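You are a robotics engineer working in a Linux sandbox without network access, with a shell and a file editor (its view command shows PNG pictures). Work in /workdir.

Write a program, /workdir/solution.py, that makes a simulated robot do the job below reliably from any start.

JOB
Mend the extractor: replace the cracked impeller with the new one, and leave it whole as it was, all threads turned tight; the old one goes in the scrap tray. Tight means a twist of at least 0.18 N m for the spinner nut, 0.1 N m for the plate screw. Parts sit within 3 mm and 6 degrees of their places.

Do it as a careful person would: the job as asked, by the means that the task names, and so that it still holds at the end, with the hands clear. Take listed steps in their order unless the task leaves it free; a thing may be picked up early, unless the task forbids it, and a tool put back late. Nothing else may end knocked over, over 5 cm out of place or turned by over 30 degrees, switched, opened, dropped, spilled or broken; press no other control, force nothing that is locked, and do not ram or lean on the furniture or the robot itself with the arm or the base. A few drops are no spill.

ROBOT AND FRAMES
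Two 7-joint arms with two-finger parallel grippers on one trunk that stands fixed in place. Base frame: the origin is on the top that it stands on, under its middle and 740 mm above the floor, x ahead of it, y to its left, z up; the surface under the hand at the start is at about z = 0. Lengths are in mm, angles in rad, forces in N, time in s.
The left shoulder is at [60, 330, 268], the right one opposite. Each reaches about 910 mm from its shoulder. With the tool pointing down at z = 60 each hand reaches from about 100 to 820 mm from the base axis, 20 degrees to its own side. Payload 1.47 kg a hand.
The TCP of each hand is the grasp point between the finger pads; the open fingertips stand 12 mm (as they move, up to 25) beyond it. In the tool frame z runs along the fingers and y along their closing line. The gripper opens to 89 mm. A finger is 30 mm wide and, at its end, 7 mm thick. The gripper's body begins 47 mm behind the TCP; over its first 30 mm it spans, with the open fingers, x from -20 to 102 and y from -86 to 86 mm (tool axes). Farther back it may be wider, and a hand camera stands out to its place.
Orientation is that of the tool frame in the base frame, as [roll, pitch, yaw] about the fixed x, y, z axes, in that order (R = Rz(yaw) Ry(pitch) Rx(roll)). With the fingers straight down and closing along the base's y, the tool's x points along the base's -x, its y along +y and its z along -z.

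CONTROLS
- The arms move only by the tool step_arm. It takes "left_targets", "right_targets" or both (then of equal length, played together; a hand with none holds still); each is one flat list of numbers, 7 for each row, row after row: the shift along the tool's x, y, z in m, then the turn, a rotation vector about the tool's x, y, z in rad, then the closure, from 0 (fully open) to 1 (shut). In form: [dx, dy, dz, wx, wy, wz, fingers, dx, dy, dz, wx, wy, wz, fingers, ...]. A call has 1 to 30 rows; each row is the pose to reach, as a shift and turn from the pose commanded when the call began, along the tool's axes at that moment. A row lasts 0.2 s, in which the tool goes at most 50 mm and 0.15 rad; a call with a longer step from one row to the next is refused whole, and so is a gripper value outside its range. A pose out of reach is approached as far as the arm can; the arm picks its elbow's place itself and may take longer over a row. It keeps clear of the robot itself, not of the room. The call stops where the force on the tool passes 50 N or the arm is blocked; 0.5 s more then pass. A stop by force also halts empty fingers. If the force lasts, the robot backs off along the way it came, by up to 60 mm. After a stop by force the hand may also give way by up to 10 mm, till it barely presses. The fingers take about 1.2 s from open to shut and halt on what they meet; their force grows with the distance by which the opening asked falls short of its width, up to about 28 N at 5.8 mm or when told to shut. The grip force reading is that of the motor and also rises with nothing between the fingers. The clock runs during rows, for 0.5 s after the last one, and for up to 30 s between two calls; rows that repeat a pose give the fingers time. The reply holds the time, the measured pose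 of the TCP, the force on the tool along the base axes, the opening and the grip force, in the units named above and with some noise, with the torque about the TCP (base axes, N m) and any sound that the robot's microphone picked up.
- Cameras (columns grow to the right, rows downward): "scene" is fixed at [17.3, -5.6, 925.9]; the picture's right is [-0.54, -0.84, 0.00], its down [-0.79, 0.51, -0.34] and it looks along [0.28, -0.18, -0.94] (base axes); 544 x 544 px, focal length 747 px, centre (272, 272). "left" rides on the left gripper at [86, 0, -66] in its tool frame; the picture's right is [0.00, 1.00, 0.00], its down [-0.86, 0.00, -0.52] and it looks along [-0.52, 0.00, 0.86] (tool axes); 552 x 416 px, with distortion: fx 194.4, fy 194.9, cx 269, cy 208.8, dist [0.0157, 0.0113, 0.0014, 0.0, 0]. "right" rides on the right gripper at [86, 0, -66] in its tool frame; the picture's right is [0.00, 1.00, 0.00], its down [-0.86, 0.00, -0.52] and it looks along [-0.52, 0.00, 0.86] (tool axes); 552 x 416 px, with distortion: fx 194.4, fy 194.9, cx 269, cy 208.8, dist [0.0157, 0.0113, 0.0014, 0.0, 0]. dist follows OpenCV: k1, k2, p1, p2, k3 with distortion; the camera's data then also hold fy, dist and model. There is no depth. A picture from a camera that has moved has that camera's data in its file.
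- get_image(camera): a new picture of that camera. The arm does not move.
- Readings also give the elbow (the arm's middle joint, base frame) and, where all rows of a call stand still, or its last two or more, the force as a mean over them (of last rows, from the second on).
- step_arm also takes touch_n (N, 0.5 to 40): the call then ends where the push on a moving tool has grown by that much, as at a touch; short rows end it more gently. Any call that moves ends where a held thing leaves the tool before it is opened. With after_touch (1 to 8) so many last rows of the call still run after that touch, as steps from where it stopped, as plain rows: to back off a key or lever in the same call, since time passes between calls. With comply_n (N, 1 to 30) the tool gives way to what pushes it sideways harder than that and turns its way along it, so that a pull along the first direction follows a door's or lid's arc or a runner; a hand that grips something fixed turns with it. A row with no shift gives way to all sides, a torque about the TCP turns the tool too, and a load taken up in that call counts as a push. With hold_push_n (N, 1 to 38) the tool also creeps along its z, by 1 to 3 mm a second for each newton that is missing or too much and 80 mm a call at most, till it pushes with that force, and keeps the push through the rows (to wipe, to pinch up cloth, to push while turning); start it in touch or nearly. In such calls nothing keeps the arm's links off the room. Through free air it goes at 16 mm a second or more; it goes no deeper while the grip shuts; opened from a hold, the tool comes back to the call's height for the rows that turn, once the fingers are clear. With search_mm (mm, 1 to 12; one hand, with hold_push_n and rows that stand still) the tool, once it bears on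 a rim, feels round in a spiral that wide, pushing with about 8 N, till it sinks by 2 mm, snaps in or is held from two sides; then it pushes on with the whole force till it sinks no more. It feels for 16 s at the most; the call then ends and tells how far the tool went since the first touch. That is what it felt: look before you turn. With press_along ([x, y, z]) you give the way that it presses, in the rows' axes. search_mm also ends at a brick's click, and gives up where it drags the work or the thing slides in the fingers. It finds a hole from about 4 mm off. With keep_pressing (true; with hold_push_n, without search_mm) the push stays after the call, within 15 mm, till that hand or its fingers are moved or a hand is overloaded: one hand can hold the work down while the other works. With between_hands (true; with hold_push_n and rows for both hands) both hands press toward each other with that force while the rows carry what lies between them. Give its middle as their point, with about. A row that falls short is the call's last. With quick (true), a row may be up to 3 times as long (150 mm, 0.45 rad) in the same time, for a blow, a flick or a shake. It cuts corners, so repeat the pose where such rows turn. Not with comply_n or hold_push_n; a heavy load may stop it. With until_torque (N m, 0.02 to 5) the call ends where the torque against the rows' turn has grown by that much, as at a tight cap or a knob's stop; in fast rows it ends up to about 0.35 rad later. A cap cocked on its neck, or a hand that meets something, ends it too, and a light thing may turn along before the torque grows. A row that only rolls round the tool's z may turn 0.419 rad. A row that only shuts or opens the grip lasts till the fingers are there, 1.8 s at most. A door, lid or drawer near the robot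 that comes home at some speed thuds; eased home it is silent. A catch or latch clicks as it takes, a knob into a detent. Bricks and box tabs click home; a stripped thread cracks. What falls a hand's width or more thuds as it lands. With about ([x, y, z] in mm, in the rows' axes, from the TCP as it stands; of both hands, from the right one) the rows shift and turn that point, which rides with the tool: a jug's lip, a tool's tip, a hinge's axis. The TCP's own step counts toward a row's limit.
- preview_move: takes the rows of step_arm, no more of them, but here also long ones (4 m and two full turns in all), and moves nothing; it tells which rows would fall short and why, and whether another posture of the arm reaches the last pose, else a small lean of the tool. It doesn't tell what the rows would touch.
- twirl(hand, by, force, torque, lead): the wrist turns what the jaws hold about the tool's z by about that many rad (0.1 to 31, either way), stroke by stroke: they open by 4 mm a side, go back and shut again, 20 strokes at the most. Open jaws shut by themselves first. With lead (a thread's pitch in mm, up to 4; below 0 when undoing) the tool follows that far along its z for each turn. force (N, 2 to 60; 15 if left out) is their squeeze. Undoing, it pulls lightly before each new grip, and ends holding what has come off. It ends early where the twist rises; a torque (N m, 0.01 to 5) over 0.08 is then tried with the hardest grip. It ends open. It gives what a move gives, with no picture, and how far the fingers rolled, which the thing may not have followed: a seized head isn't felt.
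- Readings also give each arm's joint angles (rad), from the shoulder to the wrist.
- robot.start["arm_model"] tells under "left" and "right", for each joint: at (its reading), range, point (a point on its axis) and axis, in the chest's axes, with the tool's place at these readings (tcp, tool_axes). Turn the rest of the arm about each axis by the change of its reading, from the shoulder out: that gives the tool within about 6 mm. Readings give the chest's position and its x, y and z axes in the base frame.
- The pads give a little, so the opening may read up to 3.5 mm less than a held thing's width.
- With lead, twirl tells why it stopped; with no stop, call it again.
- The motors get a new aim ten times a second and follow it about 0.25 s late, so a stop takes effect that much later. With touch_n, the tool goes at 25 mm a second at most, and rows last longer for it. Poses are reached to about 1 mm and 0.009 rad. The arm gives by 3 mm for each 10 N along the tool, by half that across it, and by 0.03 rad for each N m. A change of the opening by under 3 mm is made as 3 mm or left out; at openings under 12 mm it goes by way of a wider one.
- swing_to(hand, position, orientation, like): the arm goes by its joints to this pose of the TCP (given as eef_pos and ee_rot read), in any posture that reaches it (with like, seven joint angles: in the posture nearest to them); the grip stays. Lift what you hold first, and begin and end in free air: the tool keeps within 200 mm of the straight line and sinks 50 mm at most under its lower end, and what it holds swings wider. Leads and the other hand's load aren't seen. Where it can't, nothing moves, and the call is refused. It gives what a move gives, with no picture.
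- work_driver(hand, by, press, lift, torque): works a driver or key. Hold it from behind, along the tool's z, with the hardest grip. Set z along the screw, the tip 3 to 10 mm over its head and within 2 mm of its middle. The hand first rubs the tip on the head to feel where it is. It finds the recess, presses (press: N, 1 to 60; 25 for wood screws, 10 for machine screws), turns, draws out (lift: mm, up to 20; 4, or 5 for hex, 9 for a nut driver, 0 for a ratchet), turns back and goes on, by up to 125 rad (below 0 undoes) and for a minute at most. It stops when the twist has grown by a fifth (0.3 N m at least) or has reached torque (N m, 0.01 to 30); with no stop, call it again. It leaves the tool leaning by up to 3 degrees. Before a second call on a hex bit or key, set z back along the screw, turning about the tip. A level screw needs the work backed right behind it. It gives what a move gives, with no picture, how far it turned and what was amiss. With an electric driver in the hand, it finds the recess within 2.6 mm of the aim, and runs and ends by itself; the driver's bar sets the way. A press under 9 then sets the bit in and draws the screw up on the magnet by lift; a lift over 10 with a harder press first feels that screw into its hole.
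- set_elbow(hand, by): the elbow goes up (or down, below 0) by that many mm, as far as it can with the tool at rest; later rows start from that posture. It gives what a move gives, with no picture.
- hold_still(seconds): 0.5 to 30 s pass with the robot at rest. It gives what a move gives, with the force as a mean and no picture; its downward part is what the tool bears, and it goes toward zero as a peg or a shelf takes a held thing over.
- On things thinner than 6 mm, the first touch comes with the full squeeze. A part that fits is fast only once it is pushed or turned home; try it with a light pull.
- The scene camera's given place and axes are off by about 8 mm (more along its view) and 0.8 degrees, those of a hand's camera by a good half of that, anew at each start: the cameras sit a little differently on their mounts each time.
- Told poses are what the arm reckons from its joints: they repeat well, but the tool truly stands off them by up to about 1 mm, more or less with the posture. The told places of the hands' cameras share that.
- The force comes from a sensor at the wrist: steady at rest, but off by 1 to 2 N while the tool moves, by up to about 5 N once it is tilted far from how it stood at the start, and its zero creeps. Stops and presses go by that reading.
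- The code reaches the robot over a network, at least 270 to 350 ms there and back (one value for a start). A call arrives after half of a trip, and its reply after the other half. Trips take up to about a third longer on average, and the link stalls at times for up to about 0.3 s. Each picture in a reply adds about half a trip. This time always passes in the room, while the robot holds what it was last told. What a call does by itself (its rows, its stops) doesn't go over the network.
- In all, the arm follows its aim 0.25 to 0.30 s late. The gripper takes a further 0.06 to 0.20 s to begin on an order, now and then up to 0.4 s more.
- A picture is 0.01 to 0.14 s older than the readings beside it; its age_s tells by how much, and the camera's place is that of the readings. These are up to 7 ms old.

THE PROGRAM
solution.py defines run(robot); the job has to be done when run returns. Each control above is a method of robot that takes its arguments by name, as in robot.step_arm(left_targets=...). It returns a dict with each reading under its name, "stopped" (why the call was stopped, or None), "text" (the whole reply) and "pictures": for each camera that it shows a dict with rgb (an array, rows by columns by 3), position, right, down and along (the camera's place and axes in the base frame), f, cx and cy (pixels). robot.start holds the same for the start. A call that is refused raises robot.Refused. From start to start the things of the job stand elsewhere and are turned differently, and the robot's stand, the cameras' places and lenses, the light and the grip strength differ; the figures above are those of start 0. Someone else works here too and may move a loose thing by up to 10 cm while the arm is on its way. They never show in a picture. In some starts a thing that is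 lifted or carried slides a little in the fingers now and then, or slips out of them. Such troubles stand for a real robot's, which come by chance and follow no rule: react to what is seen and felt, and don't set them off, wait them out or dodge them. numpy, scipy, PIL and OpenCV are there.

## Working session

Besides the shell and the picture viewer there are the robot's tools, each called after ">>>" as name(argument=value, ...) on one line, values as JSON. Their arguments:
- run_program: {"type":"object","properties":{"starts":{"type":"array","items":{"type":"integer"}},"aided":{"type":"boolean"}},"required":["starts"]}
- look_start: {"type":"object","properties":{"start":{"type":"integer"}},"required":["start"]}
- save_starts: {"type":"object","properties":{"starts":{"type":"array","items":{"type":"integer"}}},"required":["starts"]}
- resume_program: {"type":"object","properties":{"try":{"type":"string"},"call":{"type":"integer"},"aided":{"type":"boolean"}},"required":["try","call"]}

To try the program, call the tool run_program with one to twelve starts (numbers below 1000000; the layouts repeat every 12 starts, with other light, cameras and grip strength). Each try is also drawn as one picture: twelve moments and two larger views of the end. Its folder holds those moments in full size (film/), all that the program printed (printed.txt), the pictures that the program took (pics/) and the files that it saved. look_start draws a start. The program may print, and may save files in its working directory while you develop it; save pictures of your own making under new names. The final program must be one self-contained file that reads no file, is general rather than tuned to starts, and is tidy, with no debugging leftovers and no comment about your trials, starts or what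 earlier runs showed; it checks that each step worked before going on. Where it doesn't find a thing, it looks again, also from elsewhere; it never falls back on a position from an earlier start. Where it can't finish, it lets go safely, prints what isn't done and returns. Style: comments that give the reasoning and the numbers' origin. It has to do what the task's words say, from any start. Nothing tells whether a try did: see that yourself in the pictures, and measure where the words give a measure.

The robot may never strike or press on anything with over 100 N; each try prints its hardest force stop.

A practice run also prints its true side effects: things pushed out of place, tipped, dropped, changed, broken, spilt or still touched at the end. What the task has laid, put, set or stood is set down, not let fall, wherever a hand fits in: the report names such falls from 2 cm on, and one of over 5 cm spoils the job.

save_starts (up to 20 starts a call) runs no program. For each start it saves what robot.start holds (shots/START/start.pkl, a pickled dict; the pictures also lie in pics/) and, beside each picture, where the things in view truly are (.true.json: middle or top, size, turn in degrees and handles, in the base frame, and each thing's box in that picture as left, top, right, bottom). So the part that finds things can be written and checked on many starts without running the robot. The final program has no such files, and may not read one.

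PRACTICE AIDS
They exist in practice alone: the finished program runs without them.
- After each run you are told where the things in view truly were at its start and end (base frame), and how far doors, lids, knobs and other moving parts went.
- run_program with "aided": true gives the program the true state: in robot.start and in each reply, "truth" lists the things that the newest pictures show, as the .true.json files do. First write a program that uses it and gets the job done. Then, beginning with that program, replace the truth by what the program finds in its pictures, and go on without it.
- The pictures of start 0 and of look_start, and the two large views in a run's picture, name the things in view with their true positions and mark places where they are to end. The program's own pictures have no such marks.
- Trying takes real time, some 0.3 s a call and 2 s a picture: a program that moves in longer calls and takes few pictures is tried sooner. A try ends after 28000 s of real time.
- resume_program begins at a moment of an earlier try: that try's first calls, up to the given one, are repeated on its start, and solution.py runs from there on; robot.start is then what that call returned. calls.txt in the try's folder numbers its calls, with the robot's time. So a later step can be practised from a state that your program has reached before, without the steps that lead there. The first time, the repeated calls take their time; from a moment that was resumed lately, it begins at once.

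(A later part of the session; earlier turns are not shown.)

>>> run_program(starts=[99,103,108,109,110,112,113,114,116,117,118,119], aided=true)

```text
start 99: the program ran to its end; ended at 748 s after 351 calls; force stops 0; side effects: none; picture: runs/044_start99/film.png
truly, at the start (base frame, mm): fan housing middle [184.0, -141.0, 31.0], turned -97.0 degrees; new impeller middle [214.0, 71.0, 17.0], turned 61.0 degrees; inlet plate middle [167.0, -139.0, 59.0], turned -97.0 degrees; spinner nut middle [167.0, -139.0, 52.0], turned -97.0 degrees; fan grille middle [167.0, -139.0, 73.0], turned -97.0 degrees; cracked impeller middle [167.0, -139.0, 29.0], turned -97.0 degrees; scrap tray top [239.0, -436.0, 4.0], turned -75.0 degrees; fan leaflet middle [496.0, -272.0, 133.0], turned -79.0 degrees; scrap tray middle [239.0, -436.0, 15.0], turned -75.0 degrees
truly, at the end (base frame, mm): fan housing middle [183.0, -141.0, 31.0], turned -97.0 degrees; new impeller middle [214.0, 71.0, 17.0], turned 61.0 degrees; inlet plate middle [166.0, -139.0, 59.0], turned -97.0 degrees; spinner nut middle [166.0, -139.0, 52.0], turned -97.0 degrees; plate screw middle [173.0, -79.0, 57.0], turned 160.0 degrees; plate screw middle [158.0, -200.0, 57.0], turned 90.0 degrees; fan grille middle [400.0, 80.0, 16.0], turned -101.0 degrees; cracked impeller middle [166.0, -139.0, 29.0], turned -97.0 degrees; scrap tray top [239.0, -436.0, 4.0], turned -75.0 degrees; scrap tray middle [239.0, -436.0, 15.0], turned -75.0 degrees; cross screwdriver middle [60.0, -461.0, 114.0], turned -50.0 degrees; fan leaflet middle [496.0, -272.0, 133.0], turned -79.0 degrees; screwdriver stand middle [51.0, -498.0, 43.0], turned -61.0 degrees
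== DONE

start 103: the program ran to its end; ended at 510 s after 250 calls; force stops 0; side effects: none; picture: runs/044_start103/film.png
truly, at the start (base frame, mm): fan housing middle [85.0, 158.0, 31.0], turned -96.0 degrees; new impeller middle [265.0, 260.0, 17.0], turned -82.0 degrees; inlet plate middle [67.0, 160.0, 59.0], turned -96.0 degrees; fan grille middle [67.0, 160.0, 73.0], turned -96.0 degrees; cracked impeller middle [67.0, 160.0, 29.0], turned -96.0 degrees; scrap tray top [276.0, -66.0, 4.0], turned -104.0 degrees; fan leaflet middle [486.0, 38.0, 133.0], turned -94.0 degrees; scrap tray middle [276.0, -66.0, 15.0], turned -104.0 degrees
truly, at the end (base frame, mm): fan housing middle [184.0, 120.0, 31.0], turned -95.0 degrees; new impeller middle [265.0, 260.0, 17.0], turned -82.0 degrees; inlet plate middle [168.0, 121.0, 59.0], turned -95.0 degrees; spinner nut middle [167.0, 121.0, 52.0], turned -95.0 degrees; plate screw middle [173.0, 182.0, 57.0], turned 101.0 degrees; plate screw middle [161.0, 61.0, 57.0], turned 162.0 degrees; fan grille middle [280.0, 439.0, 16.0], turned -2.0 degrees; cracked impeller middle [167.0, 121.0, 29.0], turned -95.0 degrees; scrap tray top [276.0, -66.0, 4.0], turned -104.0 degrees; cross screwdriver middle [58.0, -108.0, 114.0], turned -43.0 degrees; scrap tray middle [276.0, -66.0, 15.0], turned -104.0 degrees; screwdriver stand middle [55.0, -146.0, 43.0], turned -52.0 degrees; fan leaflet middle [486.0, 38.0, 133.0], turned -94.0 degrees
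== DONE

start 108: the program ran to its end; ended at 522 s after 265 calls; force stops 0; side effects: none; picture: runs/044_start108/film.png
truly, at the start (base frame, mm): fan housing middle [237.0, -176.0, 31.0], turned -102.0 degrees; new impeller middle [190.0, 25.0, 17.0], turned -106.0 degrees; inlet plate middle [220.0, -173.0, 59.0], turned -102.0 degrees; spinner nut middle [220.0, -173.0, 52.0], turned -102.0 degrees; plate screw middle [208.0, -233.0, 51.0], turned -102.0 degrees; fan grille middle [220.0, -173.0, 73.0], turned -102.0 degrees; cracked impeller middle [220.0, -173.0, 29.0], turned -102.0 degrees; scrap tray top [234.0, -389.0, 4.0], turned -109.0 degrees; fan leaflet middle [525.0, -156.0, 133.0], turned -93.0 degrees; scrap tray middle [234.0, -389.0, 15.0], turned -109.0 degrees; screwdriver stand middle [53.0, -524.0, 43.0], turned -121.0 degrees
truly, at the end (base frame, mm): fan housing middle [237.0, -177.0, 31.0], turned -102.0 degrees; new impeller middle [190.0, 25.0, 17.0], turned -106.0 degrees; inlet plate middle [220.0, -173.0, 59.0], turned -102.0 degrees; spinner nut middle [220.0, -173.0, 52.0], turned -102.0 degrees; plate screw middle [233.0, -113.0, 57.0], turned 98.0 degrees; plate screw middle [210.0, -231.0, 58.0], turned 17.0 degrees; fan grille middle [321.0, 160.0, 16.0], turned -33.0 degrees; cracked impeller middle [220.0, -173.0, 29.0], turned -102.0 degrees; scrap tray top [234.0, -389.0, 4.0], turned -109.0 degrees; scrap tray middle [234.0, -389.0, 15.0], turned -109.0 degrees; fan leaflet middle [525.0, -156.0, 133.0], turned -93.0 degrees; cross screwdriver middle [91.0, -514.0, 114.0], turned -126.0 degrees; screwdriver stand middle [53.0, -524.0, 43.0], turned -120.0 degrees
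== DONE

start 109: the program ran to its end; ended at 596 s after 300 calls; force stops 0; side effects: none; picture: runs/044_start109/film.png
truly, at the start (base frame, mm): fan housing middle [175.0, -135.0, 31.0], turned -29.0 degrees; new impeller middle [182.0, 126.0, 17.0], turned -155.0 degrees; inlet plate middle [167.0, -150.0, 59.0], turned -29.0 degrees; plate screw middle [220.0, -179.0, 51.0], turned -29.0 degrees; fan grille middle [167.0, -150.0, 73.0], turned -29.0 degrees; cracked impeller middle [167.0, -150.0, 29.0], turned -29.0 degrees; scrap tray top [322.0, -402.0, 4.0], turned -68.0 degrees; fan leaflet middle [492.0, -60.0, 133.0], turned -77.0 degrees; scrap tray middle [322.0, -402.0, 15.0], turned -68.0 degrees
truly, at the end (base frame, mm): fan housing middle [179.0, -135.0, 31.0], turned -30.0 degrees; new impeller middle [182.0, 126.0, 17.0], turned -155.0 degrees; inlet plate middle [171.0, -150.0, 59.0], turned -30.0 degrees; spinner nut middle [170.0, -150.0, 52.0], turned -30.0 degrees; plate screw middle [117.0, -120.0, 57.0], turned 60.0 degrees; plate screw middle [223.0, -180.0, 57.0], turned -170.0 degrees; fan grille middle [460.0, -580.0, 16.0], turned -61.0 degrees; cracked impeller middle [170.0, -150.0, 29.0], turned -30.0 degrees; scrap tray top [322.0, -402.0, 4.0], turned -68.0 degrees; cross screwdriver middle [135.0, -469.0, 114.0], turned -77.0 degrees; scrap tray middle [322.0, -402.0, 15.0], turned -68.0 degrees; fan leaflet middle [492.0, -60.0, 133.0], turned -77.0 degrees; screwdriver stand middle [112.0, -502.0, 43.0], turned -84.0 degrees
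== DONE

start 110: the program ran to its end; ended at 693 s after 324 calls; force stops 0; side effects: none; picture: runs/044_start110/film.png
truly, at the start (base frame, mm): fan housing middle [193.0, -96.0, 31.0], turned -77.0 degrees; new impeller middle [158.0, 90.0, 17.0], turned -149.0 degrees; inlet plate middle [176.0, -100.0, 59.0], turned -77.0 degrees; fan grille middle [176.0, -100.0, 73.0], turned -77.0 degrees; cracked impeller middle [176.0, -100.0, 29.0], turned -77.0 degrees; scrap tray top [313.0, -310.0, 4.0], turned -108.0 degrees; fan leaflet middle [460.0, 16.0, 133.0], turned -94.0 degrees; scrap tray middle [313.0, -310.0, 15.0], turned -108.0 degrees; screwdriver stand middle [87.0, -457.0, 43.0], turned -89.0 degrees
truly, at the end (base frame, mm): fan housing middle [191.0, -93.0, 31.0], turned -77.0 degrees; new impeller middle [158.0, 90.0, 17.0], turned -149.0 degrees; inlet plate middle [174.0, -97.0, 59.0], turned -77.0 degrees; spinner nut middle [174.0, -97.0, 52.0], turned -77.0 degrees; plate screw middle [160.0, -38.0, 57.0], turned 111.0 degrees; plate screw middle [188.0, -157.0, 57.0], turned -169.0 degrees; fan grille middle [301.0, 361.0, 16.0], turned 7.0 degrees; cracked impeller middle [174.0, -97.0, 29.0], turned -77.0 degrees; scrap tray top [313.0, -310.0, 4.0], turned -108.0 degrees; scrap tray middle [313.0, -310.0, 15.0], turned -108.0 degrees; fan leaflet middle [460.0, 16.0, 133.0], turned -94.0 degrees; cross screwdriver middle [115.0, -428.0, 114.0], turned -95.0 degrees; screwdriver stand middle [87.0, -457.0, 43.0], turned -90.0 degrees
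== DONE

start 112: the program ran to its end; ended at 558 s after 275 calls; force stops 0; side effects: none; picture: runs/044_start112/film.png
truly, at the start (base frame, mm): fan housing middle [241.0, -50.0, 31.0], turned 51.0 degrees; new impeller middle [10.0, -165.0, 17.0], turned -151.0 degrees; inlet plate middle [255.0, -61.0, 59.0], turned 51.0 degrees; spinner nut middle [255.0, -61.0, 52.0], turned 51.0 degrees; plate screw middle [293.0, -13.0, 51.0], turned 51.0 degrees; fan grille middle [255.0, -61.0, 73.0], turned 51.0 degrees; cracked impeller middle [255.0, -61.0, 29.0], turned 51.0 degrees; scrap tray top [126.0, 174.0, 4.0], turned 95.0 degrees; cross screwdriver middle [292.0, 350.0, 114.0], turned 117.0 degrees; screwdriver stand middle [299.0, 389.0, 43.0], turned 122.0 degrees; scrap tray middle [126.0, 174.0, 15.0], turned 95.0 degrees
truly, at the end (base frame, mm): fan housing middle [244.0, -51.0, 31.0], turned 52.0 degrees; new impeller middle [10.0, -165.0, 17.0], turned -151.0 degrees; inlet plate middle [258.0, -62.0, 59.0], turned 52.0 degrees; spinner nut middle [258.0, -62.0, 52.0], turned 52.0 degrees; plate screw middle [215.0, -111.0, 59.0], turned 110.0 degrees; plate screw middle [295.0, -14.0, 57.0], turned -99.0 degrees; fan grille middle [301.0, 160.0, 16.0], turned 92.0 degrees; cracked impeller middle [258.0, -62.0, 29.0], turned 52.0 degrees; scrap tray top [126.0, 174.0, 4.0], turned 95.0 degrees; scrap tray middle [126.0, 174.0, 15.0], turned 95.0 degrees; cross screwdriver middle [291.0, 349.0, 114.0], turned 109.0 degrees; fan leaflet middle [-168.0, 16.0, 133.0], turned 91.0 degrees
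== DONE

start 113: the program ran to its end; ended at 506 s after 260 calls; force stops 0; side effects: none; picture: runs/044_start113/film.png
truly, at the start (base frame, mm): fan housing middle [230.0, -57.0, 31.0], turned -110.0 degrees; new impeller middle [121.0, 131.0, 17.0], turned 90.0 degrees; inlet plate middle [214.0, -51.0, 59.0], turned -110.0 degrees; spinner nut middle [214.0, -51.0, 52.0], turned -110.0 degrees; fan grille middle [214.0, -51.0, 73.0], turned -110.0 degrees; cracked impeller middle [214.0, -51.0, 29.0], turned -110.0 degrees; scrap tray top [241.0, -305.0, 4.0], turned -89.0 degrees; cross screwdriver middle [196.0, -435.0, 114.0], turned -89.0 degrees; fan leaflet middle [483.0, -151.0, 133.0], turned -94.0 degrees; screwdriver stand middle [172.0, -467.0, 43.0], turned -84.0 degrees; scrap tray middle [241.0, -305.0, 15.0], turned -89.0 degrees
truly, at the end (base frame, mm): fan housing middle [232.0, -55.0, 31.0], turned -109.0 degrees; new impeller middle [121.0, 131.0, 17.0], turned 90.0 degrees; inlet plate middle [215.0, -49.0, 59.0], turned -109.0 degrees; spinner nut middle [216.0, -49.0, 52.0], turned -109.0 degrees; plate screw middle [236.0, 8.0, 57.0], turned 110.0 degrees; plate screw middle [196.0, -107.0, 57.0], turned 131.0 degrees; fan grille middle [300.0, 181.0, 16.0], turned -60.0 degrees; cracked impeller middle [216.0, -49.0, 29.0], turned -109.0 degrees; scrap tray top [241.0, -305.0, 4.0], turned -89.0 degrees; fan leaflet middle [483.0, -151.0, 133.0], turned -94.0 degrees; scrap tray middle [241.0, -305.0, 15.0], turned -89.0 degrees; cross screwdriver middle [197.0, -434.0, 114.0], turned -88.0 degrees; screwdriver stand middle [171.0, -467.0, 43.0], turned -84.0 degrees
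== DONE

start 114: the program ran to its end; ended at 500 s after 259 calls; force stops 0; side effects: none; picture: runs/044_start114/film.png
truly, at the start (base frame, mm): fan housing middle [185.0, -31.0, 31.0], turned -36.0 degrees; new impeller middle [210.0, 236.0, 17.0], turned -103.0 degrees; inlet plate middle [175.0, -45.0, 59.0], turned -36.0 degrees; fan grille middle [175.0, -45.0, 73.0], turned -36.0 degrees; cracked impeller middle [175.0, -45.0, 29.0], turned -36.0 degrees; scrap tray top [270.0, -271.0, 4.0], turned -83.0 degrees; fan leaflet middle [495.0, -136.0, 133.0], turned -89.0 degrees; cross screwdriver middle [198.0, -421.0, 114.0], turned -98.0 degrees; screwdriver stand middle [169.0, -449.0, 43.0], turned -93.0 degrees; scrap tray middle [270.0, -271.0, 15.0], turned -83.0 degrees
truly, at the end (base frame, mm): fan housing middle [186.0, -32.0, 31.0], turned -37.0 degrees; new impeller middle [210.0, 236.0, 17.0], turned -103.0 degrees; inlet plate middle [176.0, -45.0, 59.0], turned -37.0 degrees; spinner nut middle [176.0, -46.0, 52.0], turned -37.0 degrees; plate screw middle [127.0, -9.0, 57.0], turned -34.0 degrees; plate screw middle [224.0, -83.0, 57.0], turned -170.0 degrees; fan grille middle [360.0, 200.0, 16.0], turned -91.0 degrees; cracked impeller middle [176.0, -46.0, 29.0], turned -37.0 degrees; scrap tray top [270.0, -271.0, 4.0], turned -83.0 degrees; scrap tray middle [270.0, -271.0, 15.0], turned -83.0 degrees; fan leaflet middle [495.0, -136.0, 133.0], turned -89.0 degrees; cross screwdriver middle [197.0, -420.0, 114.0], turned -85.0 degrees; screwdriver stand middle [170.0, -448.0, 43.0], turned -93.0 degrees
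== DONE

start 116: the program ran to its end; ended at 499 s after 235 calls; force stops 0; side effects: none; picture: runs/044_start116/film.png
truly, at the start (base frame, mm): fan housing middle [204.0, -123.0, 31.0], turned -44.0 degrees; new impeller middle [289.0, 82.0, 17.0], turned 147.0 degrees; inlet plate middle [192.0, -135.0, 59.0], turned -44.0 degrees; plate screw middle [235.0, -178.0, 51.0], turned -44.0 degrees; fan grille middle [192.0, -135.0, 73.0], turned -44.0 degrees; cracked impeller middle [192.0, -135.0, 29.0], turned -44.0 degrees; scrap tray top [233.0, -438.0, 4.0], turned -102.0 degrees; fan leaflet middle [504.0, -171.0, 133.0], turned -93.0 degrees; scrap tray middle [233.0, -438.0, 15.0], turned -102.0 degrees
truly, at the end (base frame, mm): fan housing middle [204.0, -123.0, 31.0], turned -44.0 degrees; new impeller middle [289.0, 82.0, 17.0], turned 147.0 degrees; inlet plate middle [192.0, -135.0, 59.0], turned -44.0 degrees; spinner nut middle [192.0, -136.0, 52.0], turned -44.0 degrees; plate screw middle [148.0, -94.0, 57.0], turned 164.0 degrees; fan grille middle [140.0, 140.0, 16.0], turned -100.0 degrees; cracked impeller middle [192.0, -136.0, 29.0], turned -44.0 degrees; scrap tray top [233.0, -438.0, 4.0], turned -102.0 degrees; fan leaflet middle [504.0, -171.0, 133.0], turned -93.0 degrees; scrap tray middle [233.0, -438.0, 15.0], turned -102.0 degrees
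While xseat: right hand: stopped in row 9 (right hand): the held thing left the tool; the commanded pose is now the measured one.
== FAILED xseat

start 117: the program ran to its end; ended at 565 s after 273 calls; force stops 0; side effects: none; picture: runs/044_start117/film.png
truly, at the start (base frame, mm): fan housing middle [191.0, 111.0, 31.0], turned -97.0 degrees; new impeller middle [216.0, 406.0, 17.0], turned -167.0 degrees; inlet plate middle [174.0, 113.0, 59.0], turned -97.0 degrees; spinner nut middle [174.0, 113.0, 52.0], turned -97.0 degrees; plate screw middle [166.0, 53.0, 51.0], turned -97.0 degrees; fan grille middle [174.0, 113.0, 73.0], turned -97.0 degrees; cracked impeller middle [174.0, 113.0, 29.0], turned -97.0 degrees; fan leaflet middle [472.0, 102.0, 133.0], turned -99.0 degrees; scrap tray middle [246.0, -119.0, 15.0], turned -90.0 degrees; cross screwdriver middle [133.0, -106.0, 114.0], turned -97.0 degrees
truly, at the end (base frame, mm): fan housing middle [187.0, 112.0, 31.0], turned -98.0 degrees; new impeller middle [216.0, 406.0, 17.0], turned -167.0 degrees; inlet plate middle [170.0, 114.0, 59.0], turned -98.0 degrees; spinner nut middle [170.0, 115.0, 52.0], turned -97.0 degrees; plate screw middle [178.0, 175.0, 57.0], turned 168.0 degrees; plate screw middle [162.0, 54.0, 57.0], turned 67.0 degrees; fan grille middle [382.0, 479.0, 16.0], turned 25.0 degrees; cracked impeller middle [170.0, 115.0, 29.0], turned -98.0 degrees; scrap tray top [246.0, -119.0, 4.0], turned -90.0 degrees; cross screwdriver middle [132.0, -106.0, 114.0], turned -81.0 degrees; screwdriver stand middle [105.0, -134.0, 43.0], turned -91.0 degrees; scrap tray middle [246.0, -119.0, 15.0], turned -90.0 degrees; fan leaflet middle [472.0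, 102.0, 133.0], turned -99.0 degrees
== DONE

start 118: the program ran to its end; ended at 949 s after 449 calls; force stops 0; side effects: none; picture: runs/044_start118/film.png
truly, at the start (base frame, mm): fan housing middle [89.0, -154.0, 31.0], turned -87.0 degrees; new impeller middle [133.0, 2.0, 17.0], turned 165.0 degrees; inlet plate middle [72.0, -155.0, 59.0], turned -87.0 degrees; fan grille middle [72.0, -155.0, 73.0], turned -87.0 degrees; scrap tray top [227.0, -358.0, 4.0], turned -82.0 degrees; fan leaflet middle [437.0, -250.0, 133.0], turned -85.0 degrees; cross screwdriver middle [70.0, -464.0, 114.0], turned -94.0 degrees; scrap tray middle [227.0, -358.0, 15.0], turned -82.0 degrees; screwdriver stand middle [43.0, -494.0, 43.0], turned -90.0 degrees
truly, at the end (base frame, mm): fan housing middle [171.0, -154.0, 31.0], turned -89.0 degrees; new impeller middle [133.0, 2.0, 17.0], turned 165.0 degrees; inlet plate middle [154.0, -155.0, 59.0], turned -89.0 degrees; spinner nut middle [154.0, -154.0, 52.0], turned -89.0 degrees; plate screw middle [153.0, -93.0, 57.0], turned -176.0 degrees; plate screw middle [155.0, -215.0, 57.0], turned -41.0 degrees; fan grille middle [300.0, 79.0, 16.0], turned -75.0 degrees; cracked impeller middle [154.0, -154.0, 29.0], turned -89.0 degrees; scrap tray top [227.0, -358.0, 4.0], turned -82.0 degrees; scrap tray middle [227.0, -358.0, 15.0], turned -82.0 degrees; fan leaflet middle [437.0, -250.0, 133.0], turned -85.0 degrees; cross screwdriver middle [70.0, -465.0, 114.0], turned -95.0 degrees; screwdriver stand middle [43.0, -494.0, 43.0], turned -90.0 degrees
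== DONE

start 119: the program ran to its end; ended at 612 s after 318 calls; force stops 0; side effects: none; picture: runs/044_start119/film.png
truly, at the start (base frame, mm): fan housing middle [231.0, -185.0, 31.0], turned -87.0 degrees; new impeller middle [176.0, 11.0, 17.0], turned 114.0 degrees; inlet plate middle [214.0, -186.0, 59.0], turned -87.0 degrees; spinner nut middle [214.0, -186.0, 52.0], turned -87.0 degrees; plate screw middle [211.0, -125.0, 51.0], turned -87.0 degrees; plate screw middle [218.0, -247.0, 51.0], turned -87.0 degrees; fan grille middle [214.0, -186.0, 73.0], turned -87.0 degrees; cracked impeller middle [214.0, -186.0, 29.0], turned -87.0 degrees; scrap tray top [271.0, -408.0, 4.0], turned -91.0 degrees; fan leaflet middle [497.0, -119.0, 133.0], turned -84.0 degrees; scrap tray middle [271.0, -408.0, 15.0], turned -91.0 degrees; screwdriver stand middle [98.0, -518.0, 43.0], turned -82.0 degrees
truly, at the end (base frame, mm): fan housing middle [230.0, -185.0, 31.0], turned -86.0 degrees; new impeller middle [176.0, 11.0, 17.0], turned 114.0 degrees; inlet plate middle [213.0, -187.0, 59.0], turned -86.0 degrees; spinner nut middle [213.0, -186.0, 52.0], turned -86.0 degrees; plate screw middle [209.0, -125.0, 57.0], turned -1.0 degrees; plate screw middle [217.0, -247.0, 57.0], turned -157.0 degrees; fan grille middle [220.0, 181.0, 16.0], turned -107.0 degrees; cracked impeller middle [213.0, -186.0, 29.0], turned -86.0 degrees; scrap tray top [271.0, -408.0, 4.0], turned -91.0 degrees; scrap tray middle [271.0, -408.0, 15.0], turned -91.0 degrees; fan leaflet middle [497.0, -119.0, 133.0], turned -84.0 degrees; cross screwdriver middle [119.0, -485.0, 114.0], turned -89.0 degrees; screwdriver stand middle [97.0, -518.0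, 43.0], turned -81.0 degrees
== DONE
```

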